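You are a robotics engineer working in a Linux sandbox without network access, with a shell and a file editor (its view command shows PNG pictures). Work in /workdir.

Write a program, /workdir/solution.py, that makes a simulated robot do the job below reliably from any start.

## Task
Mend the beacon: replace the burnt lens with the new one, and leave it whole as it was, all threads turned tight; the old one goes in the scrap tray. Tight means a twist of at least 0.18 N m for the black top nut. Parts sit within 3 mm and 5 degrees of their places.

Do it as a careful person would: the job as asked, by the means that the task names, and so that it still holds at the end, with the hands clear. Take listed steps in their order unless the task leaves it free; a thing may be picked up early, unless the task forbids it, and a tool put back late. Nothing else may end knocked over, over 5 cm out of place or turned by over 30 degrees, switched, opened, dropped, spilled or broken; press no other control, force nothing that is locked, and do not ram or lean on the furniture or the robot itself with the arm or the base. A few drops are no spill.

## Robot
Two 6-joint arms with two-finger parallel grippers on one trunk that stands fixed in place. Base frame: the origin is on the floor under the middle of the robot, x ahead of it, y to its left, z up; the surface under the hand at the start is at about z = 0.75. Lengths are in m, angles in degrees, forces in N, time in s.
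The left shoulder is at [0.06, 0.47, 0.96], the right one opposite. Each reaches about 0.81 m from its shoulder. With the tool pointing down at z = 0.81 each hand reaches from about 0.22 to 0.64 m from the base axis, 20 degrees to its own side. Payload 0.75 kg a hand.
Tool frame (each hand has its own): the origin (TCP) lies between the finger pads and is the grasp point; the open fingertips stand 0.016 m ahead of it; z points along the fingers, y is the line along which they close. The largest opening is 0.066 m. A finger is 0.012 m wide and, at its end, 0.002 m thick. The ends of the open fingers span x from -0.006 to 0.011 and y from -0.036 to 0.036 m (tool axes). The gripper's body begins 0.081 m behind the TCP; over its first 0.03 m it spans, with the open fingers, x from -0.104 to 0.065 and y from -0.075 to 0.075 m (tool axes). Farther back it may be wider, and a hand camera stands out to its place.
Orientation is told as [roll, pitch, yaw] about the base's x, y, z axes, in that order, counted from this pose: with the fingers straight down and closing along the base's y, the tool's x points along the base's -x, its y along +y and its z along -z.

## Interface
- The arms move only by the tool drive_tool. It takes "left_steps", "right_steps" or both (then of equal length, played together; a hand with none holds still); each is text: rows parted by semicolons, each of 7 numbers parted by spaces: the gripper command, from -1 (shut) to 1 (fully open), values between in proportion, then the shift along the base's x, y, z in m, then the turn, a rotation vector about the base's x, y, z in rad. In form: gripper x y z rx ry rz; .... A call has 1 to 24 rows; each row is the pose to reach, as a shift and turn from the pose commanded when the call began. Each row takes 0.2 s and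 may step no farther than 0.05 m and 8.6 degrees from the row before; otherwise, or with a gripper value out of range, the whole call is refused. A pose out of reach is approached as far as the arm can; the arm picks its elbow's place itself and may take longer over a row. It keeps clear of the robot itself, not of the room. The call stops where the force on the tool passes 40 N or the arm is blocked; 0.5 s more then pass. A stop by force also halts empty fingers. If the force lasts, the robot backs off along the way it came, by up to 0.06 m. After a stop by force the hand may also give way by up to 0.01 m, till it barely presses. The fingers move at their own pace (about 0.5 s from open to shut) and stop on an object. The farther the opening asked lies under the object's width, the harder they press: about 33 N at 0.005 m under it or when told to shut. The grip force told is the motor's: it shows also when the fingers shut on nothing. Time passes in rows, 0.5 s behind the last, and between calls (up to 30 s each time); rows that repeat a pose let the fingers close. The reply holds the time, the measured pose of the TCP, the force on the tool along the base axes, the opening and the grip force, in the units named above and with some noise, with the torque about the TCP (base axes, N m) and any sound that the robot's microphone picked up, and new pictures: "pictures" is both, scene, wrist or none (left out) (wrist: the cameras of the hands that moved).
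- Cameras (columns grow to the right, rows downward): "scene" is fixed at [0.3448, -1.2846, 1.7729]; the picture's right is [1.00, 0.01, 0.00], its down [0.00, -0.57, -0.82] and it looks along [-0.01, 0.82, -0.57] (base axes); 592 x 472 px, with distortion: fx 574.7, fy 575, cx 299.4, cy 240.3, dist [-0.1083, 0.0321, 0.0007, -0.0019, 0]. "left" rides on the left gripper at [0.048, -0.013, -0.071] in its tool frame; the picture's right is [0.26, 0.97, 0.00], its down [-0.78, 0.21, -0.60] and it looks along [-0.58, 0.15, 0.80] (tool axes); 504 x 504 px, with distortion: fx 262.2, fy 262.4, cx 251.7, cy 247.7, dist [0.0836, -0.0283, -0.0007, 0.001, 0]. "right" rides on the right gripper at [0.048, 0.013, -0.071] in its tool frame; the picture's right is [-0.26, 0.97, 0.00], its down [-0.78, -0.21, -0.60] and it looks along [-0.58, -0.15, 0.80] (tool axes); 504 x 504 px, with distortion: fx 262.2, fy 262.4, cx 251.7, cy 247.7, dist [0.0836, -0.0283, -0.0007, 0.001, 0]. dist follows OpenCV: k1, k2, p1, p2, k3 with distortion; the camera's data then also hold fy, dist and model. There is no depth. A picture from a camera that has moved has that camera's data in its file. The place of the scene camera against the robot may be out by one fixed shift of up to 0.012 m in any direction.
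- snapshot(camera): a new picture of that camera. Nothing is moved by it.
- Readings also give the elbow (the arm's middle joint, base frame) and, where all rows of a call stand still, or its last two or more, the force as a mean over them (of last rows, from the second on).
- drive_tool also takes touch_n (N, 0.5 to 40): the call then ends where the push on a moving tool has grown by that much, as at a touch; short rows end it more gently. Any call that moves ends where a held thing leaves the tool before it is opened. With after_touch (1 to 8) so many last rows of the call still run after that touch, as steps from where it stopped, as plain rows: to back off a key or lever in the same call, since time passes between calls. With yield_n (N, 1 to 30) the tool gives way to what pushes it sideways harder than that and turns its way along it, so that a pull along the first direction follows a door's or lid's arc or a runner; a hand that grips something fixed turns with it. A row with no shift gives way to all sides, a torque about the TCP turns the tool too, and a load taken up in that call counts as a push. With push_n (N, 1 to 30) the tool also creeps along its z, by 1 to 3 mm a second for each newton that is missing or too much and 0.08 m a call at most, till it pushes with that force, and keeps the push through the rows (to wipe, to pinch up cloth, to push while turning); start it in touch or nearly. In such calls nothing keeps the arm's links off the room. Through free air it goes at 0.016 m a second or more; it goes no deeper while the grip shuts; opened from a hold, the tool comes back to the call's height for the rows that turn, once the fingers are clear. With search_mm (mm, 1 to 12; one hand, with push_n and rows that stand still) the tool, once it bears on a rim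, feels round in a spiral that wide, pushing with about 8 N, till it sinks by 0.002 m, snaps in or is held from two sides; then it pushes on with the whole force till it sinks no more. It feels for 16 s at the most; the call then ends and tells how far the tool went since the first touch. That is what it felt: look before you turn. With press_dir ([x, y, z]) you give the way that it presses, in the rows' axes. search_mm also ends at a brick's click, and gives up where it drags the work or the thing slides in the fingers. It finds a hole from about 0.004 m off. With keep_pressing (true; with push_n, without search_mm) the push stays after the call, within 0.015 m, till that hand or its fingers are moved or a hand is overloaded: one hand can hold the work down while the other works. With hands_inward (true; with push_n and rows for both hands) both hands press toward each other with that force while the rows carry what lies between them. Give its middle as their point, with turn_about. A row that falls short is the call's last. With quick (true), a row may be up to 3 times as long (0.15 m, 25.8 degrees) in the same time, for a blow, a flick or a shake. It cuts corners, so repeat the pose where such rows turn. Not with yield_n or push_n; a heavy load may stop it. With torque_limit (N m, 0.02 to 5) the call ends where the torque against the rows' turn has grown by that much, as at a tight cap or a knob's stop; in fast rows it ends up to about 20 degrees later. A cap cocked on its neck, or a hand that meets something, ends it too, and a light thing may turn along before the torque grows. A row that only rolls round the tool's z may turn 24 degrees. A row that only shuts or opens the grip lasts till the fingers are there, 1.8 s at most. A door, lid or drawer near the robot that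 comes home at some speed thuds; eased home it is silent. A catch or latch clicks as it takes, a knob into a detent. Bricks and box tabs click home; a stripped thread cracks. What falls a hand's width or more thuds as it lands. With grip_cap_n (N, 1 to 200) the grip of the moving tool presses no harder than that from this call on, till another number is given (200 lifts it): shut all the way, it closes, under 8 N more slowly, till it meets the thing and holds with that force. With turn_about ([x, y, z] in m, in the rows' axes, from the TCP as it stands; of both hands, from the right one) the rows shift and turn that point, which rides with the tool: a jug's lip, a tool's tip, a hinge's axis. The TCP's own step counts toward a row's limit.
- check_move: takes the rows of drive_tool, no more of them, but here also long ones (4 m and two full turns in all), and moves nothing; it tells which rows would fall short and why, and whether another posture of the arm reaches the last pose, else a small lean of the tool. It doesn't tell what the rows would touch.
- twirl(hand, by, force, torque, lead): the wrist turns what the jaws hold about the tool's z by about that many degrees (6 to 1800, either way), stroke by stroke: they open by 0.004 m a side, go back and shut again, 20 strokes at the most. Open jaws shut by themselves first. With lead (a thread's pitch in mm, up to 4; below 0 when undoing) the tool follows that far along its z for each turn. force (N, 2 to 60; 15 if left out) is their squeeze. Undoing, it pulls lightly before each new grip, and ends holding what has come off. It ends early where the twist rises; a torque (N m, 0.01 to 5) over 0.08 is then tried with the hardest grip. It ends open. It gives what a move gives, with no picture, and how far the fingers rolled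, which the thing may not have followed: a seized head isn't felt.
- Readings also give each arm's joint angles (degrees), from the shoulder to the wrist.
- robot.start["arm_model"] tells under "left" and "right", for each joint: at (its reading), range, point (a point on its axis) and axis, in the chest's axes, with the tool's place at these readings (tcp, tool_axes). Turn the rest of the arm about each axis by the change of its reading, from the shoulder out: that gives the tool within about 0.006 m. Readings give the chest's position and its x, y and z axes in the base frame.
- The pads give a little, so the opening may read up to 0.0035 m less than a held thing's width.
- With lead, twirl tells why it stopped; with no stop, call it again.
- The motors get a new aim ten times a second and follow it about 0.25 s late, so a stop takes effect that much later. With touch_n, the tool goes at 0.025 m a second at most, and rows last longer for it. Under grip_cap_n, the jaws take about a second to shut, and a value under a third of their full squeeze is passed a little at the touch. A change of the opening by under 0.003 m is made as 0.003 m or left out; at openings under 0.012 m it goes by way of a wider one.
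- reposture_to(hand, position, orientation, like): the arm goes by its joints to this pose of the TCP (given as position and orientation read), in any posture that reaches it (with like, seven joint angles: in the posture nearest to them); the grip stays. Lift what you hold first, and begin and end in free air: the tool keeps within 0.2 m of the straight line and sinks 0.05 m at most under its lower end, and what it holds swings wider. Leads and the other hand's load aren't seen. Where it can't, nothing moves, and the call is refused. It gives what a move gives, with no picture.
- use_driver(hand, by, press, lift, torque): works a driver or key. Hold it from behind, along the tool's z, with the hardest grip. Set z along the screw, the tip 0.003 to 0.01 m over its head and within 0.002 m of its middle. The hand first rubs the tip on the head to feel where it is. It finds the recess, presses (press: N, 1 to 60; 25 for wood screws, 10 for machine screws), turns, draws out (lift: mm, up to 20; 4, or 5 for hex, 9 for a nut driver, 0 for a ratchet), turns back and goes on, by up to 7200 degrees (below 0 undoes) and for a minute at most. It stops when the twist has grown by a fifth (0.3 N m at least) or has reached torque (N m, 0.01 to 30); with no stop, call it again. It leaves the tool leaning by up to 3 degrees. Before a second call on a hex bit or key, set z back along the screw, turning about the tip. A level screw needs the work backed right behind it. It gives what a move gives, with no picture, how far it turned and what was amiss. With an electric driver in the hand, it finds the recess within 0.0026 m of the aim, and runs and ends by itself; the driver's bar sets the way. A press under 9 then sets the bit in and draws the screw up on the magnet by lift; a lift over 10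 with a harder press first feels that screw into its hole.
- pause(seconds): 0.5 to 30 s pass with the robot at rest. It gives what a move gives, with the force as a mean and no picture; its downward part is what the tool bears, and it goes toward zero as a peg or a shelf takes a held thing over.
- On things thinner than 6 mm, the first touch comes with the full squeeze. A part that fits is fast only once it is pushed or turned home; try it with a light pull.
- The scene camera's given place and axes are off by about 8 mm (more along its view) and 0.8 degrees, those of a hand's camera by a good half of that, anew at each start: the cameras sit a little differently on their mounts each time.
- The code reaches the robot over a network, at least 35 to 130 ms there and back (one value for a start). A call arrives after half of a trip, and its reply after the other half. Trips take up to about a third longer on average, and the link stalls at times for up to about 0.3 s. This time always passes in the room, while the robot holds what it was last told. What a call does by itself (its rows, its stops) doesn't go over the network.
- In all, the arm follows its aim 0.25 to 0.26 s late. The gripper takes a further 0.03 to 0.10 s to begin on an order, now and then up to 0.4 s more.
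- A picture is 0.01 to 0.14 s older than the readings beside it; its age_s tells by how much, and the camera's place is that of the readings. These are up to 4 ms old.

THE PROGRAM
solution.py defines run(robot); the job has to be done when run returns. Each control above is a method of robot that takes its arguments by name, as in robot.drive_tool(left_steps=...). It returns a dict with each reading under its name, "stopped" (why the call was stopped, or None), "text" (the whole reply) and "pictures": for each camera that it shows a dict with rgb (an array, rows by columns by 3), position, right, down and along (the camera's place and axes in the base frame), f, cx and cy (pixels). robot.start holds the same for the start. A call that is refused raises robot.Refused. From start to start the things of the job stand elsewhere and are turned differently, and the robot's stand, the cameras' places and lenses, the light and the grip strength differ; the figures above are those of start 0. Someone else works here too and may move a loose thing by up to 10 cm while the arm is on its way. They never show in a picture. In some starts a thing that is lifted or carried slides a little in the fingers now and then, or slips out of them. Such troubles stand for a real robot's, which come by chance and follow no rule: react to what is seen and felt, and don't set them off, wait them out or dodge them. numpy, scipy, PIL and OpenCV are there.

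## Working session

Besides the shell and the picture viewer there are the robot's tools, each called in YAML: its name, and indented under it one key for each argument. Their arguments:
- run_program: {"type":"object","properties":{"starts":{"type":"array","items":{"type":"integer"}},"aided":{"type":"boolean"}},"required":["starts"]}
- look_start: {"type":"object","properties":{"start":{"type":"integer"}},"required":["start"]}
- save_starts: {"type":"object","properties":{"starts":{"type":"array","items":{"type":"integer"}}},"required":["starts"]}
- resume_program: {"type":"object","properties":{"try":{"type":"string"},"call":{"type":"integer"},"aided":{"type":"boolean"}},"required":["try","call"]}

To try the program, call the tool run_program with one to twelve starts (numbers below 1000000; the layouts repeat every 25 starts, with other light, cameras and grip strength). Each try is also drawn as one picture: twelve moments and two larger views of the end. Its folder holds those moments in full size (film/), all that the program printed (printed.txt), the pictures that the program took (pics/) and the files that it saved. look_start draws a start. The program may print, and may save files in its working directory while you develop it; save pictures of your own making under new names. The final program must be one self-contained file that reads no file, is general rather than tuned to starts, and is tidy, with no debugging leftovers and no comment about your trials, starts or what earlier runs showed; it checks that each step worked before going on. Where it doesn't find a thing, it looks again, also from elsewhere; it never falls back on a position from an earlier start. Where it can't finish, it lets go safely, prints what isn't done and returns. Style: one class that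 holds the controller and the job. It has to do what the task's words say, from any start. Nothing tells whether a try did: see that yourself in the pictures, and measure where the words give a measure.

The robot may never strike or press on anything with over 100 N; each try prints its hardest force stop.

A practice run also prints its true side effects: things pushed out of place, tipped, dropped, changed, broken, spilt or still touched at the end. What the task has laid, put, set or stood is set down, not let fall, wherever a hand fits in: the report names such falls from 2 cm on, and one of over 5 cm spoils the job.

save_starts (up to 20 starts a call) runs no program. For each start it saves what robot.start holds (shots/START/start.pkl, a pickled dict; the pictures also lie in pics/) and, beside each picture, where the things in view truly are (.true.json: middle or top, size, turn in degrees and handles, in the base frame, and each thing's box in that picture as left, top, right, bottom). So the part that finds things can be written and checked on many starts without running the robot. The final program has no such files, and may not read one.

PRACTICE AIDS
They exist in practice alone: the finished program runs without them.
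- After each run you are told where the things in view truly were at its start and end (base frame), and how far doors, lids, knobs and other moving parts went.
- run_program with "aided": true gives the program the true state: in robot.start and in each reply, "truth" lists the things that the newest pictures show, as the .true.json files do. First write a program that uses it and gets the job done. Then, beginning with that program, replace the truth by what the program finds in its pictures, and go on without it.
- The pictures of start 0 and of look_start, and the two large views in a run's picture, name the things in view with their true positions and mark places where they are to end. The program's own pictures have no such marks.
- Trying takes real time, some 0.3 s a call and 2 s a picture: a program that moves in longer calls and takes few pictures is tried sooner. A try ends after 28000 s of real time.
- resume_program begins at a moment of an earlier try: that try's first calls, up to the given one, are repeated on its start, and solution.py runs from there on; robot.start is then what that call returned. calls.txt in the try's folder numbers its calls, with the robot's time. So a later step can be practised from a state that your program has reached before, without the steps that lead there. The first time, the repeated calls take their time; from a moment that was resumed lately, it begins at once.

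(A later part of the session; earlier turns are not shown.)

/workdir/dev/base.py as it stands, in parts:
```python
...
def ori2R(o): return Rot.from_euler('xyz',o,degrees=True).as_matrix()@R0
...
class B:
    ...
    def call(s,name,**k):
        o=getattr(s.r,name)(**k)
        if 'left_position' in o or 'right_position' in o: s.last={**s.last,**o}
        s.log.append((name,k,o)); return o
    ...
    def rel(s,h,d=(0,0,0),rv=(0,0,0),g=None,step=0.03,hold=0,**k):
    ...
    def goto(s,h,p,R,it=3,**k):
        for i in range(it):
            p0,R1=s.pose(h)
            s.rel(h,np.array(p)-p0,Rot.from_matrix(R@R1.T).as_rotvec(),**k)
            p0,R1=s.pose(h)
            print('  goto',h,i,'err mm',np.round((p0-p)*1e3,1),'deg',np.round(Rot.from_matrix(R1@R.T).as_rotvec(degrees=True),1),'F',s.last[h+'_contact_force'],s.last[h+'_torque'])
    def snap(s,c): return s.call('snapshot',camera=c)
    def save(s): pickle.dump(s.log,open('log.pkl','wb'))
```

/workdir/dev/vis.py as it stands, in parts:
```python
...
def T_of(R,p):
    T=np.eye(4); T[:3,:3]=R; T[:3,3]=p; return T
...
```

run_program:
  starts: [2,6,8,18]
  aided: true

```text
start 2: the program ran to its end; ended at 58 s after 62 calls; force stops 0; side effects: none; picture: runs/004_start2/film.png
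truly, at the start (base frame, m): beacon base middle [0.29, 0.099, 0.833], turned -65.0 degrees; green lens middle [0.29, 0.099, 0.802], turned -65.0 degrees; new lens middle [0.272, 0.286, 0.766], turned -74.0 degrees; red lens middle [0.29, 0.099, 0.866], turned -65.0 degrees; white sounder middle [0.29, 0.099, 0.894], turned -65.0 degrees; black top nut middle [0.29, 0.099, 0.917], turned -65.0 degrees; burnt lens middle [0.29, 0.099, 0.834], turned -65.0 degrees; col scrap top [0.257, -0.097, 0.754], turned -90.0 degrees; scrap tray middle [0.257, -0.097, 0.764], turned -90.0 degrees; hard drive middle [0.492, -0.035, 0.76], turned -89.0 degrees; hard drive middle [0.493, -0.166, 0.76], turned -91.0 degrees; patch lead middle [0.503, 0.159, 0.753]; right patch plug middle [0.568, 0.06, 0.757], turned -90.0 degrees; steel parts dish middle [0.49, 0.335, 0.771], turned -90.0 degrees
truly, at the end (base frame, m): beacon base middle [0.29, 0.099, 0.833], turned -65.0 degrees; green lens middle [0.29, 0.099, 0.802], turned -65.0 degrees; new lens middle [0.272, 0.286, 0.766], turned -74.0 degrees; red lens middle [0.29, 0.099, 0.866], turned -65.0 degrees; white sounder middle [0.29, 0.099, 0.894], turned -65.0 degrees; black top nut middle [0.29, 0.099, 0.917], turned -65.0 degrees; burnt lens middle [0.29, 0.099, 0.834], turned -65.0 degrees; col scrap top [0.257, -0.097, 0.754], turned -90.0 degrees; hard drive middle [0.492, -0.295, 0.76], turned -89.0 degrees; patch lead middle [0.503, 0.159, 0.753]; hard drive middle [0.493, -0.166, 0.76], turned -91.0 degrees; steel parts dish middle [0.49, 0.335, 0.771], turned -90.0 degrees; scrap tray middle [0.257, -0.097, 0.764], turned -90.0 degrees; cross screwdriver middle [0.435, -0.455, 0.765], turned -86.0 degrees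; left patch plug middle [0.568, 0.16, 0.757], turned -90.0 degrees; dock clone button middle [0.559, -0.385, 0.777], slid to -0.0 (shut 0.0, open 0.002)
truly, parts that move: dock clone button slides from 0 (shut) to 2 (open) mm: -0 at the start, -0 to -0 on the way, -0 at the end; dock test button slides from 0 (shut) to 2 (open) mm: -0 at the start, -0 to -0 on the way, -0 at the end; label print button slides from 0 (shut) to 2 (open) mm: -0 at the start, -0 to -0 on the way, -0 at the end
  goto right 0 err mm [1.  0.3 2.4] deg [ 0.3  0.3 -0.3] F [1.2, 1.9, 0.5] [-0.03, 0.01, -0.03]
  goto left 0 err mm [-2.4  4.8 -3.1] deg [0.8 0.3 0.1] F [-1.5, 3.0, -1.5] [0.04, 0.05, -0.01]
  goto left 0 err mm [ 1.7 -2.7  6.4] deg [-0.9 -0.7 -0. ] F [-0.4, -0.4, 1.0] [0.03, 0.01, -0.01]
  goto left 0 err mm [ 0.7  1.8 -2.7] deg [ 0.6 -0.4 -0.2] F [-0.8, 1.1, 0.5] [-0.05, 0.02, -0.01]
  goto left 0 err mm [-0.6  1.6 -4.4] deg [ 1.  -0.1 -0.1] F [-1.1, 3.1, -0.2] [-0.03, -0.03, -0.04]
  goto left 0 err mm [-4.9 -2.8  0.7] deg [0.5 2.2 0.2] F [-1.6, 3.4, -1.0] [-0.04, -0.04, 0.03]
  goto left 0 err mm [ 1.9 -3.  -1.3] deg [-0.3  1.1  0.3] F [1.1, -2.2, -0.1] [0.0, 0.01, 0.04]
  goto left 0 err mm [ 1.  -0.2 -3.6] deg [ 0.   1.2 -0.2] F [1.8, -3.6, -0.6] [-0.01, -0.01, 0.02]
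  goto left 0 err mm [-0.5  1.1 -0.5] deg [0.1 1.3 0.3] F [1.6, -1.2, 0.2] [-0.04, -0.08, 0.02]
  goto left 0 err mm [-0.7  0.9  0.2] deg [-0.4  1.6 -0.4] F [0.6, -0.1, -1.2] [-0.02, -0.05, -0.01]
  goto left 0 err mm [2.6 4.  5.7] deg [ 2.  -0.9 -0. ] F [-2.3, 3.3, -1.4] [-0.03, 0.0, -0.02]
  goto left 0 err mm [ 1.9 -3.6  2.1] deg [ 0.6 -0.7 -0.3] F [1.0, -0.3, 0.5] [-0.03, 0.03, -0.02]
  goto left 0 err mm [-0.4 -1.3 -2.7] deg [ 0.9 -0.2 -0.1] F [1.2, -1.4, 0.5] [0.0, 0.01, -0.04]
  goto left 0 err mm [-3.  -0.7  0.1] deg [0.3 0.1 0.4] F [1.7, -3.2, 1.1] [0.0, -0.01, 0.04]
  goto left 0 err mm [ 0.2  6.9 -0.7] deg [-0.2 -0.   0.1] F [-2.1, 3.8, -2.1] [-0.01, 0.03, -0.05]
  goto left 0 err mm [ 3.5 -4.  -1.2] deg [ 0.2 -0.1 -0.1] F [1.5, -2.9, 0.2] [0.0, 0.04, -0.03]
  goto left 0 err mm [-3.9 -3.2  0.6] deg [ 0.2  1.4 -0.5] F [0.5, -2.7, 0.4] [0.03, 0.05, 0.04]
  goto left 0 err mm [-0.3  2.2  5.8] deg [-0.6 -0.5 -0.3] F [0.7, -1.5, 0.7] [0.07, 0.02, 0.0]
  goto left 0 err mm [ 2.6  3.9 -3.8] deg [-0.1 -0.1  0.4] F [-2.0, 3.7, -1.2] [0.01, -0.04, 0.02]
  goto left 0 err mm [-0.9 -5.2 -6.3] deg [ 0.9  0.4 -0. ] F [1.8, -4.0, 0.0] [0.06, 0.02, 0.03]
  goto left 0 err mm [-3.1 -0.3 -1.5] deg [ 0.7  0.5 -1.2] F [-0.4, 0.0, -1.9] [-0.02, -0.02, -0.04]
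  goto left 0 err mm [3.5 6.2 6.6] deg [ 0.1 -1.6  1.3] F [-3.2, 2.2, 0.2] [-0.03, -0.01, -0.07]
  goto right 0 err mm [-6.4 -1.8  3.4] deg [-0.1 -0.3 -0.5] F [-3.2, -1.2, -1.6] [-0.02, -0.04, 0.0]

start 6: the program ran to its end; ended at 56 s after 62 calls; force stops 0; side effects: none; picture: runs/004_start6/film.png
truly, at the start (base frame, m): beacon base middle [0.266, -0.065, 0.833], turned -73.0 degrees; green lens middle [0.266, -0.065, 0.802], turned -73.0 degrees; new lens middle [0.24, 0.113, 0.766], turned -84.0 degrees; red lens middle [0.266, -0.065, 0.866], turned -73.0 degrees; white sounder middle [0.266, -0.065, 0.894], turned -73.0 degrees; black top nut middle [0.266, -0.065, 0.917], turned -73.0 degrees; burnt lens middle [0.266, -0.065, 0.834], turned -73.0 degrees; col scrap top [0.311, -0.254, 0.754], turned -101.0 degrees; patch lead middle [0.502, 0.009, 0.753]; scrap tray middle [0.311, -0.254, 0.764], turned -101.0 degrees; case screw middle [0.472, 0.173, 0.768], turned 10.0 degrees; hard drive middle [0.493, -0.316, 0.76], turned -91.0 degrees; hard drive middle [0.492, -0.185, 0.76], turned -88.0 degrees; case screw middle [0.51, 0.167, 0.768], turned 125.0 degrees; steel parts dish middle [0.49, 0.185, 0.771], turned -90.0 degrees; case screw middle [0.5, 0.205, 0.768], turned -70.0 degrees
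truly, at the end (base frame, m): beacon base middle [0.266, -0.065, 0.833], turned -73.0 degrees; green lens middle [0.266, -0.065, 0.802], turned -73.0 degrees; new lens middle [0.24, 0.113, 0.766], turned -84.0 degrees; red lens middle [0.266, -0.065, 0.866], turned -73.0 degrees; white sounder middle [0.266, -0.065, 0.894], turned -73.0 degrees; black top nut middle [0.266, -0.065, 0.917], turned -73.0 degrees; burnt lens middle [0.266, -0.065, 0.834], turned -73.0 degrees; col scrap top [0.311, -0.254, 0.754], turned -101.0 degrees; scrap tray middle [0.311, -0.254, 0.764], turned -101.0 degrees; steel parts dish middle [0.49, 0.185, 0.771], turned -90.0 degrees; hard drive middle [0.492, -0.185, 0.76], turned -88.0 degrees; hard drive middle [0.493, -0.316, 0.76], turned -91.0 degrees; paper ball middle [0.588, 0.262, 0.768]; patch lead middle [0.502, 0.009, 0.753]; hard drive middle [0.492, -0.445, 0.76], turned -89.0 degrees; right patch plug middle [0.568, -0.09, 0.757], turned -90.0 degrees
truly, parts that move: label print button slides from 0 (shut) to 2 (open) mm: -0 at the start, -0 to -0 on the way, -0 at the end
  goto left 0 err mm [-0.6 -2.2  5.3] deg [-0.5 -0.   0.4] F [2.7, -2.1, 0.2] [-0.01, 0.01, 0.05]
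  goto right 0 err mm [-1.8 -3.  -2.5] deg [-0.6 -0.2  0.3] F [-1.7, -3.8, -1.3] [0.0, 0.04, 0.06]
  goto right 0 err mm [0.6 2.3 6.6] deg [ 0.7 -0.9 -0.1] F [0.2, 0.0, 0.9] [-0.06, 0.01, -0.01]
  goto right 0 err mm [-1.2  1.2 -1. ] deg [-0.1 -0.2  0.7] F [1.0, 0.6, 1.4] [-0.05, 0.0, 0.04]
  goto right 0 err mm [-0.2 -0.3 -2.7] deg [-0.5 -0.1 -0.2] F [0.6, 0.3, 1.4] [-0.02, 0.04, -0.01]
  goto right 0 err mm [-0.9 -2.1 -2.1] deg [-0.8  1.2 -1. ] F [-2.5, -3.5, -0.6] [0.06, -0.05, -0.02]
  goto right 0 err mm [ 0.1 -0.9 -0.5] deg [-0.4  1.1 -0. ] F [-2.1, -1.6, -0.8] [-0.07, -0.02, -0.04]
  goto right 0 err mm [ 0.6  0.4 -0.2] deg [-0.   1.3  0.1] F [-0.6, -1.6, -0.4] [-0.01, -0.02, -0.07]
  goto right 0 err mm [ 0.9  1.1 -0.1] deg [ 0.3  1.3 -0.2] F [0.7, -0.5, -0.4] [0.01, 0.02, -0.06]
  goto right 0 err mm [1.5 0.1 0. ] deg [ 0.   1.1 -0.2] F [-0.6, -0.9, 0.3] [0.0, -0.04, -0.05]
  goto right 0 err mm [ 0.9 -3.2 -0.2] deg [-2.  -0.8  1. ] F [-2.3, -1.9, -1.0] [-0.01, 0.01, 0.02]
  goto right 0 err mm [0.2 1.2 1.1] deg [-0.9 -0.6 -0.3] F [0.0, -1.4, -1.3] [-0.03, 0.0, 0.04]
  goto right 0 err mm [ 1.3  1.4 -1. ] deg [-0.8 -1.  -0. ] F [-0.7, -0.7, -0.2] [0.05, 0.0, 0.08]
  goto right 0 err mm [-0.5 -2.8 -1.4] deg [ 0.1 -0.2  0. ] F [-2.1, -4.9, -0.3] [0.05, 0.0, 0.01]
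  goto right 0 err mm [-1.4  6.1 -0.3] deg [ 0.   0.1 -0.2] F [1.9, 2.7, 0.7] [-0.01, -0.03, -0.05]
  goto right 0 err mm [-1.  -5.7  2.9] deg [0.1 0.  0.1] F [-0.1, -3.2, -1.1] [0.07, 0.0, 0.04]
  goto right 0 err mm [-1.1  4.1 -2.4] deg [-0.1  1.2  0.4] F [0.3, 2.5, 1.3] [-0.02, 0.01, -0.03]
  goto right 0 err mm [ 2.8 -1.8  1.8] deg [-0.2  0.1 -0.3] F [1.1, 2.1, 1.4] [-0.04, 0.03, 0.01]
  goto right 0 err mm [-2.6 -1.6 -0.3] deg [ 0.2 -0.5 -0.5] F [-2.1, -2.5, -1.4] [-0.02, -0.05, -0.03]
  goto right 0 err mm [-0.1  0.9  1.2] deg [0.1 0.8 0.8] F [-1.4, -3.7, -0.4] [0.02, 0.05, 0.05]
  goto right 0 err mm [ 0.6  2.  -4.5] deg [-1.   0.2 -0.2] F [1.3, 0.6, -0.6] [0.01, -0.01, -0.01]
  goto right 0 err mm [-1.   0.4  6.9] deg [ 0.1 -0.8 -0.7] F [-3.5, -2.0, -0.9] [-0.02, -0.03, -0.02]
  goto left 0 err mm [-3.1  0.9 -0.9] deg [ 0.1 -0.2  0.2] F [-2.9, 2.7, -1.2] [0.04, 0.02, 0.05]

start 8: the program ran to its end; ended at 56 s after 62 calls; force stops 0; side effects: none; picture: runs/004_start8/film.png
truly, at the start (base frame, m): beacon base middle [0.319, -0.093, 0.833], turned -107.0 degrees; green lens middle [0.319, -0.093, 0.802], turned -107.0 degrees; new lens middle [0.401, -0.003, 0.766], turned -123.0 degrees; red lens middle [0.319, -0.093, 0.866], turned -107.0 degrees; white sounder middle [0.319, -0.093, 0.894], turned -107.0 degrees; black top nut middle [0.319, -0.093, 0.917], turned -107.0 degrees; burnt lens middle [0.319, -0.093, 0.834], turned -107.0 degrees; col scrap top [0.353, -0.313, 0.754], turned -125.0 degrees; scrap tray middle [0.353, -0.313, 0.764], turned -125.0 degrees; case screw middle [0.522, 0.123, 0.768], turned 10.0 degrees; patch lead middle [0.552, -0.041, 0.753]; steel parts dish middle [0.54, 0.135, 0.771],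 turned -90.0 degrees; case screw middle [0.56, 0.117, 0.768], turned 125.0 degrees; case screw middle [0.55, 0.155, 0.768], turned -70.0 degrees; hard drive middle [0.542, -0.235, 0.76], turned -89.0 degrees; hard drive middle [0.543, -0.366, 0.76], turned -91.0 degrees
truly, at the end (base frame, m): beacon base middle [0.319, -0.093, 0.833], turned -107.0 degrees; green lens middle [0.319, -0.093, 0.802], turned -107.0 degrees; new lens middle [0.401, -0.003, 0.766], turned -123.0 degrees; red lens middle [0.319, -0.093, 0.866], turned -107.0 degrees; white sounder middle [0.319, -0.093, 0.894], turned -107.0 degrees; black top nut middle [0.319, -0.093, 0.917], turned -107.0 degrees; burnt lens middle [0.319, -0.093, 0.834], turned -107.0 degrees; col scrap top [0.353, -0.313, 0.754], turned -125.0 degrees; scrap tray middle [0.353, -0.313, 0.764], turned -125.0 degrees; hard drive middle [0.542, -0.235, 0.76], turned -89.0 degrees; steel parts dish middle [0.54, 0.135, 0.771], turned -90.0 degrees; hard drive middle [0.543, -0.366, 0.76], turned -91.0 degrees; paper ball middle [0.638, 0.212, 0.768]; right patch plug middle [0.618, -0.14, 0.757], turned -90.0 degrees; patch lead middle [0.552, -0.041, 0.753]; hard drive middle [0.542, -0.495, 0.76], turned -89.0 degrees
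  goto left 0 err mm [ 1.2 -1.   4.4] deg [-0.5  0.3  0.3] F [1.4, -1.8, 0.5] [0.02, -0.03, 0.0]
  goto right 0 err mm [-1.9 -5.4 -5.3] deg [-0.8  0.2  0.1] F [-2.2, -3.0, -1.7] [-0.06, 0.01, 0.04]
  goto right 0 err mm [3.8 2.8 7.6] deg [ 0.5 -0.7 -0.1] F [0.3, 0.4, 1.0] [-0.01, 0.01, 0.01]
  goto right 0 err mm [ 0.8  0.3 -1.8] deg [-0.3 -0.6 -0.1] F [1.0, 0.7, 0.6] [-0.03, 0.01, 0.02]
  goto right 0 err mm [-1.5 -0.2 -2. ] deg [-0.7 -0.2  0.2] F [0.3, 0.3, 0.6] [-0.05, -0.01, 0.05]
  goto right 0 err mm [-5.5 -0.2 -2.2] deg [-0.7  1.5 -0.4] F [-3.1, -3.6, -0.5] [-0.01, 0.0, -0.02]
  goto right 0 err mm [ 0.2  0.2 -0.1] deg [-0.1  1.2  0.2] F [-1.2, -2.0, -0.7] [-0.01, 0.06, -0.05]
  goto right 0 err mm [1.6 1.7 0. ] deg [0.4 1.1 0.1] F [1.6, 0.9, 0.8] [-0.01, 0.05, -0.03]
  goto right 0 err mm [ 1.   0.3 -1.8] deg [ 0.1  1.3 -0.3] F [1.5, 2.1, 0.6] [-0.04, 0.05, -0.05]
  goto right 0 err mm [ 1.   0.2 -1.8] deg [ 0.1  1.3 -0.2] F [1.6, 3.5, 0.2] [0.01, -0.04, 0.01]
  goto right 0 err mm [-1.  -4.9  2.3] deg [-2.6 -0.4  0.6] F [-1.6, -3.0, -2.0] [0.01, 0.03, 0.06]
  goto right 0 err mm [1.3 1.9 2.3] deg [-0.8 -1.1  0.2] F [-0.5, -1.1, 0.0] [0.0, 0.01, 0.04]
  goto right 0 err mm [-0.1  1.8  0.6] deg [-0.7 -0.7 -0. ] F [-0.5, 0.2, 0.2] [0.0, 0.05, 0.01]
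  goto right 0 err mm [ 0.4 -2.5 -4.5] deg [-0.5 -0.1 -0.4] F [-2.7, -4.1, -1.1] [-0.04, -0.01, 0.05]
  goto right 0 err mm [-1.7  5.2  1.6] deg [-0.1  0.6 -0.1] F [2.1, 1.9, 0.0] [-0.03, 0.02, -0.05]
  goto right 0 err mm [-1.1 -5.1  1.9] deg [0.4 0.  0.1] F [-0.5, -2.9, -1.2] [0.07, 0.0, 0.0]
  goto right 0 err mm [ 1.2  4.6 -1.4] deg [-0.2  1.   0.4] F [0.9, 3.2, 0.2] [-0.03, 0.0, -0.03]
  goto right 0 err mm [ 1.  -2.8  0.2] deg [0.2 0.  0. ] F [1.7, 2.4, -0.1] [-0.07, -0.01, -0.01]
  goto right 0 err mm [-2.6 -0.8  1.5] deg [ 0.4 -0.4 -0.4] F [-2.1, -2.4, -1.4] [-0.03, 0.03, -0.04]
  goto right 0 err mm [ 0.3 -0.5  0. ] deg [0.4 0.6 0.5] F [-0.8, -3.6, -1.0] [0.03, 0.06, 0.05]
  goto right 0 err mm [ 4.6  4.6 -2.6] deg [-1.3  0.1  0.1] F [2.4, 3.1, 0.1] [0.01, -0.04, 0.02]
  goto right 0 err mm [-4.5 -2.7  4.7] deg [-0.4 -0.7 -0.8] F [-3.4, -2.8, -1.0] [-0.04, -0.08, 0.0]
  goto left 0 err mm [-2.6  1.8  1.6] deg [ 0.1 -0.6 -0.1] F [-2.5, 1.9, -0.4] [0.01, 0.01, -0.01]

start 18: the program ran to its end; ended at 55 s after 62 calls; force stops 0; side effects: none; picture: runs/004_start18/film.png
truly, at the start (base frame, m): beacon base middle [0.382, 0.096, 0.833], turned -92.0 degrees; green lens middle [0.382, 0.096, 0.802], turned -92.0 degrees; new lens middle [0.508, 0.253, 0.789], turned 43.0 degrees; red lens middle [0.382, 0.096, 0.866], turned -92.0 degrees; white sounder middle [0.382, 0.096, 0.894], turned -92.0 degrees; black top nut middle [0.382, 0.096, 0.917], turned -92.0 degrees; burnt lens middle [0.382, 0.096, 0.834], turned -92.0 degrees; col scrap top [0.323, -0.173, 0.754], turned -75.0 degrees; case screw middle [0.472, 0.273, 0.768], turned 10.0 degrees; scrap tray middle [0.323, -0.173, 0.764], turned -75.0 degrees; steel parts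 dish middle [0.49, 0.285, 0.771], turned -90.0 degrees; case screw middle [0.5, 0.305, 0.768], turned -70.0 degrees; patch lead middle [0.503, 0.109, 0.753]; hard drive middle [0.492, -0.085, 0.76], turned -89.0 degrees; left patch plug middle [0.568, 0.11, 0.757], turned -90.0 degrees; paper ball middle [0.588, 0.362, 0.768]
truly, at the end (base frame, m): beacon base middle [0.382, 0.096, 0.833], turned -92.0 degrees; green lens middle [0.382, 0.096, 0.802], turned -92.0 degrees; new lens middle [0.508, 0.253, 0.789], turned 43.0 degrees; red lens middle [0.382, 0.096, 0.866], turned -92.0 degrees; white sounder middle [0.382, 0.096, 0.894], turned -92.0 degrees; black top nut middle [0.382, 0.096, 0.917], turned -92.0 degrees; burnt lens middle [0.382, 0.096, 0.834], turned -92.0 degrees; col scrap top [0.323, -0.173, 0.754], turned -75.0 degrees; scrap tray middle [0.323, -0.173, 0.764], turned -75.0 degrees; hard drive middle [0.493, -0.216, 0.76], turned -91.0 degrees; steel parts dish middle [0.49, 0.285, 0.771], turned -90.0 degrees; hard drive middle [0.492, -0.345, 0.76], turned -89.0 degrees; patch lead middle [0.503, 0.109, 0.753]; hard drive middle [0.492, -0.085, 0.76], turned -89.0 degrees; left patch plug middle [0.568, 0.11, 0.757], turned -90.0 degrees; cross screwdriver middle [0.435, -0.505, 0.765], turned -86.0 degrees
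  goto right 0 err mm [0.1 1.9 2.4] deg [ 0.1  0.3 -0.3] F [1.7, 1.6, -0.3] [-0.01, 0.02, -0.04]
  goto left 0 err mm [-0.4  4.3 -1.8] deg [ 0.4  0.2 -0.1] F [-3.2, 3.6, -2.6] [0.01, -0.05, -0.02]
  goto left 0 err mm [ 1.6 -2.4  4.2] deg [-0.5 -0.6 -0. ] F [0.3, -1.4, 1.8] [0.01, 0.06, -0.01]
  goto left 0 err mm [-0.7  0.2 -2.1] deg [ 0.4 -0.1 -0.1] F [0.4, -0.9, 0.4] [0.01, 0.04, -0.02]
  goto left 0 err mm [-1.9  1.9 -2.6] deg [ 1.   0.2 -0.1] F [-2.9, 3.1, -0.2] [-0.02, -0.02, 0.0]
  goto left 0 err mm [-3.  -3.   0.1] deg [0.1 1.9 0.6] F [-0.8, 0.2, 0.7] [0.01, 0.03, 0.01]
  goto left 0 err mm [ 1.4 -1.8 -2.8] deg [ 0.   1.  -0.2] F [1.2, -3.0, 1.0] [0.07, 0.02, 0.02]
  goto left 0 err mm [ 0.1  0.7 -5.5] deg [-0.   1.9 -0. ] F [2.0, -2.2, 0.0] [-0.05, -0.02, 0.07]
  goto left 0 err mm [ 1.   0.2 -0.4] deg [-0.6  1.4  0.4] F [2.0, -3.7, 0.1] [0.02, 0.06, 0.02]
  goto left 0 err mm [-0.2  0.7  0.4] deg [-0.6  1.7 -0.1] F [1.8, -1.5, -0.1] [-0.02, 0.01, 0.05]
  goto left 0 err mm [1.1 3.2 8.4] deg [ 2.4 -0.7 -0.7] F [-2.4, 3.0, -0.8] [-0.01, -0.04, 0.0]
  goto left 0 err mm [ 1.  -2.1  1.8] deg [ 0.9 -0.6 -0.1] F [0.9, -0.7, 0.8] [0.04, 0.0, -0.01]
  goto left 0 err mm [-1.7 -0.9 -6.5] deg [ 1.1 -0.1 -0.3] F [1.2, -1.8, -0.1] [0.06, -0.01, 0.0]
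  goto left 0 err mm [ 0.8 -1.4  0.3] deg [0.2 0.1 1. ] F [2.0, -3.4, 0.2] [0.05, -0.01, 0.04]
  goto left 0 err mm [-0.8  3.3  3.7] deg [-0.3 -0.2 -0.3] F [-1.4, 3.3, -1.2] [0.06, 0.02, -0.04]
  goto left 0 err mm [ 4.3 -1.6 -4.2] deg [ 0.5  0.4 -0.3] F [2.7, -3.7, 0.5] [0.0, 0.03, 0.02]
  goto left 0 err mm [-4.5 -1.2  1.4] deg [-0.6  1.6 -0.2] F [2.1, -2.7, -0.1] [0.04, 0.03, -0.01]
  goto left 0 err mm [0.5 1.9 8.9] deg [-0.6 -0.6 -0.2] F [0.6, 0.3, 0.3] [-0.01, 0.0, -0.06]
  goto left 0 err mm [-0.5  1.9 -5.2] deg [-0.1  0.1 -0. ] F [-2.8, 3.4, -0.6] [-0.04, 0.02, 0.04]
  goto left 0 err mm [ 0.6 -2.6 -7.3] deg [1.2 0.5 0.4] F [2.1, -2.2, 0.2] [0.01, -0.02, 0.03]
  goto left 0 err mm [ 1.1 -4.2  4.6] deg [ 0.3 -0.6 -1.2] F [2.5, -1.8, -0.1] [-0.08, -0.01, -0.03]
  goto left 0 err mm [-0.7  7.1  5.2] deg [ 0.2 -1.   0.6] F [-2.3, 2.3, 0.5] [0.02, -0.04, -0.02]
  goto right 0 err mm [-2.7 -1.9  0.7] deg [ 0.4 -0.4 -0.1] F [-3.4, -1.5, 0.0] [-0.03, -0.04, -0.05]
```

```bash
cd /workdir; cat > dev/kin.py <<'E'
import numpy as np
from scipy.spatial.transform import Rotation as Rot
J6=[0,1,3,4,5,6]
class Kin:
    def __init__(s,start,h):
        m=start['arm_model'][h]; ch=np.array(start['chest position'])
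        s.q0=np.radians(m['at'])[J6]; s.pt=np.array(m['point'])[J6]+ch; s.ax=np.array(m['axis'])[J6]; s.ax/=np.linalg.norm(s.ax,axis=1)[:,None]
        s.lim=np.radians(m['range'])[J6]
        u,_,v=np.linalg.svd(np.array(m['tool_axes']).T); s.T0=np.eye(4); s.T0[:3,:3]=u@v; s.T0[:3,3]=np.array(m['tcp'])+ch
    def fk(s,q,jac=False):
        R=np.eye(3); p=np.zeros(3); A=[];P=[]
        for a,c,Rj in zip(s.ax,s.pt,Rot.from_rotvec(s.ax*(q-s.q0)[:,None]).as_matrix()):
            A.append(R@a); P.append(R@c+p); p=p+R@(c-Rj@c); R=R@Rj
        T=np.eye(4); T[:3,:3]=R; T[:3,3]=p; T=T@s.T0
        if not jac: return T
        A=np.array(A); P=np.array(P)
        return T,np.vstack([np.cross(A,T[:3,3]-P).T,A.T]),P
    def ik(s,T,q):
        q=q.copy()
        for i in range(30):
            Tc,J,_=s.fk(q,True); e=np.r_[T[:3,3]-Tc[:3,3],Rot.from_matrix(T[:3,:3]@Tc[:3,:3].T).as_rotvec()]
            if abs(e).max()<1e-6: break
            d=np.linalg.solve(J.T@J+1e-5*np.eye(6),J.T@e); q+=d*min(1,0.4/abs(d).max())
        return q
E
cat > dev/t3.py <<'E'
import sys; sys.path.insert(0,'dev')
from vis import *; from base import *; from kin import *; import pickle
np.set_printoptions(suppress=True,precision=2,linewidth=200)
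L=pickle.load(open('runs/003_start9/log.pkl','rb')); h='left'
st=L[0][2]; K=Kin(st,h); cmd=K.T0.copy(); qp=K.q0
for n,k,o in L:
    if n=='drive_tool' and h+'_steps' in k:
        r=np.array(k[h+'_steps'].split(';')[-1].split(),float)
        cmd=T_of(Rot.from_rotvec(r[4:]).as_matrix()@cmd[:3,:3],cmd[:3,3]+r[1:4])
        q=np.radians(o[h+'_joint angles'])[J6]; Tm=T_of(ori2R(o[h+'_orientation']),o[h+'_position'])
        qm=K.ik(Tm,q); qc=K.ik(cmd,q); J=K.fk(qm,True)[1]
        print('moved',np.degrees(qm-qp),'lag',np.degrees(qc-qm),'tau',J.T@np.r_[o[h+'_contact_force'],o[h+'_torque']],'fkerr',(K.fk(q)[:3,3]-Tm[:3,3])*1e3); qp=qm
E
python3 dev/t3.py
```

```text
moved [ 20.65  19.31 -16.63  -0.22  -3.44  20.49] lag [-0.15  0.57 -0.96  0.17  0.21  0.1 ] tau [ 0.02  0.07  0.88  0.04  0.7  -0.04] fkerr [-0.17 -0.37 -0.27]
moved [ 0.    0.97 -1.52 -0.    0.55  0.  ] lag [-0.31  0.18 -0.47  0.33 -0.15  0.17] tau [-0.3   0.36  0.94 -0.12  0.62 -0.02] fkerr [-0.3  -0.13 -0.37]
moved [ 0.02 -0.04  0.03 -0.03 -0.13  0.22] lag [-0.5  -0.18  0.01  0.53 -0.38  0.03] tau [-0.22  0.27  0.22 -0.09  0.07  0.01] fkerr [-0.22 -0.12 -0.47]
moved [ -0.12  -1.27  16.09   0.12 -14.63   0.02] lag [-0.57 -0.86  0.17  0.59 -0.16 -0.28] tau [ 0.12  0.05 -0.94  0.04 -0.75 -0.  ] fkerr [-0.23 -0.21 -0.29]
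moved [-0.08 -0.45  0.05  0.11  0.23 -0.08] lag [-0.57 -1.04  0.2   0.57 -0.14 -0.37] tau [ 0.2   0.17 -0.81  0.08 -0.75  0.01] fkerr [-0.16  0.   -0.14]
moved [-0.11 -0.08 -0.02  0.05  0.01 -0.11] lag [-0.45 -1.16  0.26  0.49 -0.15 -0.35] tau [-0.    0.28 -0.46  0.01 -0.56  0.01] fkerr [-0.28  0.4  -0.09]
moved [ 0.01 -0.39  8.83  0.   -9.38  0.09] lag [-0.34 -0.01 -0.14  0.41 -0.   -0.51] tau [ 0.18 -0.06 -0.52  0.07 -0.34 -0.05] fkerr [-0.12  0.28 -0.64]
moved [ 0.    0.91  0.15 -0.02  0.1  -0.19] lag [-0.23  0.37 -0.91  0.34  0.11 -0.38] tau [ 0.46  0.07  0.85  0.21  0.56 -0.01] fkerr [-0.05  0.05 -0.26]
moved [ 0.02  0.24 -0.56  0.02  0.1   0.02] lag [-0.14  0.52 -1.13  0.25  0.13 -0.28] tau [-0.31  0.34  0.87 -0.13  0.47 -0.02] fkerr [ 0.49 -0.38 -0.01]
moved [-0.03  1.31  2.97 -0.02 -5.   -0.04] lag [-0.02  0.62 -0.3   0.19 -0.12 -0.16] tau [-0.19 -0.3  -0.15 -0.08  0.07 -0.05] fkerr [-0.02 -0.11 -0.08]
moved [-0.01  0.03  1.2  -0.28 -0.81  0.17] lag [ 0.1   0.74 -0.74  0.4   0.44 -0.2 ] tau [-0.   -0.26 -0.39  0.01 -0.12 -0.02] fkerr [-0.36 -0.14 -0.35]
moved [0.1  0.04 0.   0.22 0.56 0.04] lag [ 0.13  0.82 -1.18  0.39  0.43 -0.26] tau [0.   0.16 0.39 0.   0.19 0.01] fkerr [-0.19 -0.33 -0.05]
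moved [  0.08   0.05  -1.95   0.31   2.17 -29.9 ] lag [ 0.12  0.49 -1.1  -0.04  0.24 -0.36] tau [-0.04  0.22  1.11 -0.01  0.71  0.05] fkerr [-0.42 -0.22 -0.18]
moved [ 0.01  0.01 -0.08 -0.06 -0.47 -0.38] lag [ 0.06  0.02 -0.76 -0.32  0.28 -0.15] tau [ 0.1  -0.32 -0.64  0.1  -0.29  0.02] fkerr [-0.15 -0.32  0.01]
moved [ 0.04 -0.01  0.18 -0.37 -0.2   0.03] lag [-0.03 -0.43 -0.6  -0.23  0.53  0.03] tau [-0.27 -0.05 -1.01 -0.07 -0.68  0.04] fkerr [-0.13 -0.16 -0.21]
moved [ -0.27  -0.16   0.08   0.57   0.46 -30.  ] lag [ 0.01 -0.74 -0.5  -0.44  0.27  0.03] tau [ 0.15  0.19 -0.9   0.07 -0.8   0.05] fkerr [-0.5  -0.1   0.01]
moved [ 0.02 -0.27  0.02 -0.1   0.04 -0.16] lag [ 0.17 -0.76 -0.45 -0.84  0.03  0.37] tau [-0.06  0.19 -0.89  0.   -0.7   0.03] fkerr [-0.22 -0.22 -0.4 ]
moved [-0.   -0.15  0.15 -0.39 -0.51  0.09] lag [ 0.32 -0.63 -0.54 -0.86  0.29  0.63] tau [ 0.04  0.21 -0.89  0.03 -0.73 -0.01] fkerr [-0.42  0.14 -0.83]
moved [  0.03  -0.09   0.03   0.47   0.89 -29.58] lag [ 0.2  -0.6  -0.38 -0.8  -0.73  0.09] tau [ 0.05  0.4   0.57  0.01  0.2  -0.  ] fkerr [-0.19 -0.02 -0.05]
moved [-0.03 -0.01 -0.01 -0.05 -0.84 -0.42] lag [ 0.35 -0.38 -0.49 -1.24 -0.54  0.35] tau [-0.36  0.32  0.39 -0.1   0.14  0.04] fkerr [-0.13 -0.18 -0.16]
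moved [-0.01  0.05 -0.05 -0.4  -0.13 -0.01] lag [ 0.53 -0.2  -0.55 -1.29 -0.2   0.62] tau [-0.32  0.53  0.19 -0.09 -0.11  0.04] fkerr [-0.4   0.05 -0.06]
moved [  0.63   1.2   -2.08  -1.1    3.35 120.18] lag [-0.43  0.42 -0.98  0.9   0.06 -0.05] tau [ 0.04  0.11  0.75  0.01  0.52 -0.05] fkerr [-0.27 -0.34 -0.23]
moved [-0.24  0.01  1.21  0.99 -2.68  0.34] lag [-0.65 -0.64 -0.1   1.05 -0.34 -0.35] tau [-0.24 -0.19 -0.85 -0.13 -0.5   0.  ] fkerr [ 0.04 -0.12 -0.59]
moved [-0.11 -0.94  1.01  0.13 -0.76  0.06] lag [-0.78 -0.74 -0.3   1.06  0.05 -0.68] tau [ 0.04 -0.02 -1.15 -0.02 -0.81 -0.02] fkerr [ 0.16 -0.25 -0.13]
moved [-0.15 -0.14  0.09 -0.42  0.45 29.55] lag [-0.45 -0.95 -0.21  0.82 -0.53 -0.1 ] tau [-0.06  0.05 -0.62 -0.05 -0.48 -0.05] fkerr [-0.06 -0.14 -0.48]
moved [-0.01 -0.02  0.01  0.    0.01  0.59] lag [-0.4  -0.9  -0.47  1.22 -0.64 -0.54] tau [-0.14  0.4   0.42 -0.06  0.08 -0.02] fkerr [-0.25  0.05 -0.57]
moved [-0.02  0.03 -0.3   0.31 -0.01  0.  ] lag [-0.33 -0.87 -0.44  1.33 -0.73 -0.99] tau [ 0.01  0.45  0.27 -0.06 -0.04  0.01] fkerr [-0.16 -0.29 -0.36]
```

```bash
cd /workdir; sed -i "s/^            print('  goto'/            if 0: print('  goto'/" dev/base.py; cat > dev/e4.py <<'E'
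def run(robot):
    b=B(robot)
    c=np.array([0.289,0.106,0]); h='left'
    try:
        b.goto('right',[0.33,-0.25,1.05],ori2R([0,0,0]),it=1)
        b.goto(h,c+[0,0,0.97],ori2R([0,0,0]),it=1)
        for i in range(4): b.rel(h)
        b.call('pause',seconds=3)
        for ax in range(3):
            for sg in (1,-1,-1,1):
                for i in range(6):
                    b.rel(h,np.eye(3)[ax]*sg*0.0015)
                    if i%3==2: b.snap(h)
    finally:
        b.save()
E
cat dev/base.py dev/e4.py > solution.py
```

```text
(no output)
```

run_program:
  starts: [9]

```text
start 9: the program ran to its end; ended at 75 s after 103 calls; force stops 0; side effects: none; picture: runs/005_start9/film.png
truly, at the start (base frame, m): beacon base middle [0.289, 0.106, 0.833], turned -80.0 degrees; green lens middle [0.289, 0.106, 0.802], turned -80.0 degrees; new lens middle [0.33, 0.205, 0.766], turned -85.0 degrees; red lens middle [0.289, 0.106, 0.866], turned -80.0 degrees; white sounder middle [0.289, 0.106, 0.894], turned -80.0 degrees; black top nut middle [0.289, 0.106, 0.917], turned -80.0 degrees; burnt lens middle [0.289, 0.106, 0.834], turned -80.0 degrees; col scrap top [0.355, -0.117, 0.754], turned -83.0 degrees; scrap tray middle [0.355, -0.117, 0.764], turned -83.0 degrees; hard drive middle [0.542, -0.035, 0.76], turned -89.0 degrees; hard drive middle [0.543, -0.166, 0.76], turned -91.0 degrees; case screw middle [0.522, 0.323, 0.768], turned 10.0 degrees; steel parts dish middle [0.54, 0.335, 0.771], turned -90.0 degrees
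truly, at the end (base frame, m): beacon base middle [0.289, 0.106, 0.833], turned -80.0 degrees; green lens middle [0.289, 0.106, 0.802], turned -80.0 degrees; new lens middle [0.33, 0.205, 0.766], turned -85.0 degrees; red lens middle [0.289, 0.106, 0.866], turned -80.0 degrees; white sounder middle [0.289, 0.106, 0.894], turned -80.0 degrees; black top nut middle [0.289, 0.106, 0.917], turned -80.0 degrees; burnt lens middle [0.289, 0.106, 0.834], turned -80.0 degrees; col scrap top [0.355, -0.117, 0.754], turned -83.0 degrees; scrap tray middle [0.355, -0.117, 0.764], turned -83.0 degrees; patch lead middle [0.553, 0.159, 0.753]; hard drive middle [0.542, -0.035, 0.76], turned -89.0 degrees; hard drive middle [0.542, -0.295, 0.76], turned -89.0 degrees; case screw middle [0.522, 0.323, 0.768], turned 10.0 degrees; hard drive middle [0.543, -0.166, 0.76], turned -91.0 degrees; cross screwdriver middle [0.485, -0.455, 0.765], turned -86.0 degrees; steel parts dish middle [0.54, 0.335, 0.771], turned -90.0 degrees
truly, parts that move: dock clone button slides from 0 (shut) to 2 (open) mm: -0 at the start, -0 to -0 on the way, -0 at the end
```

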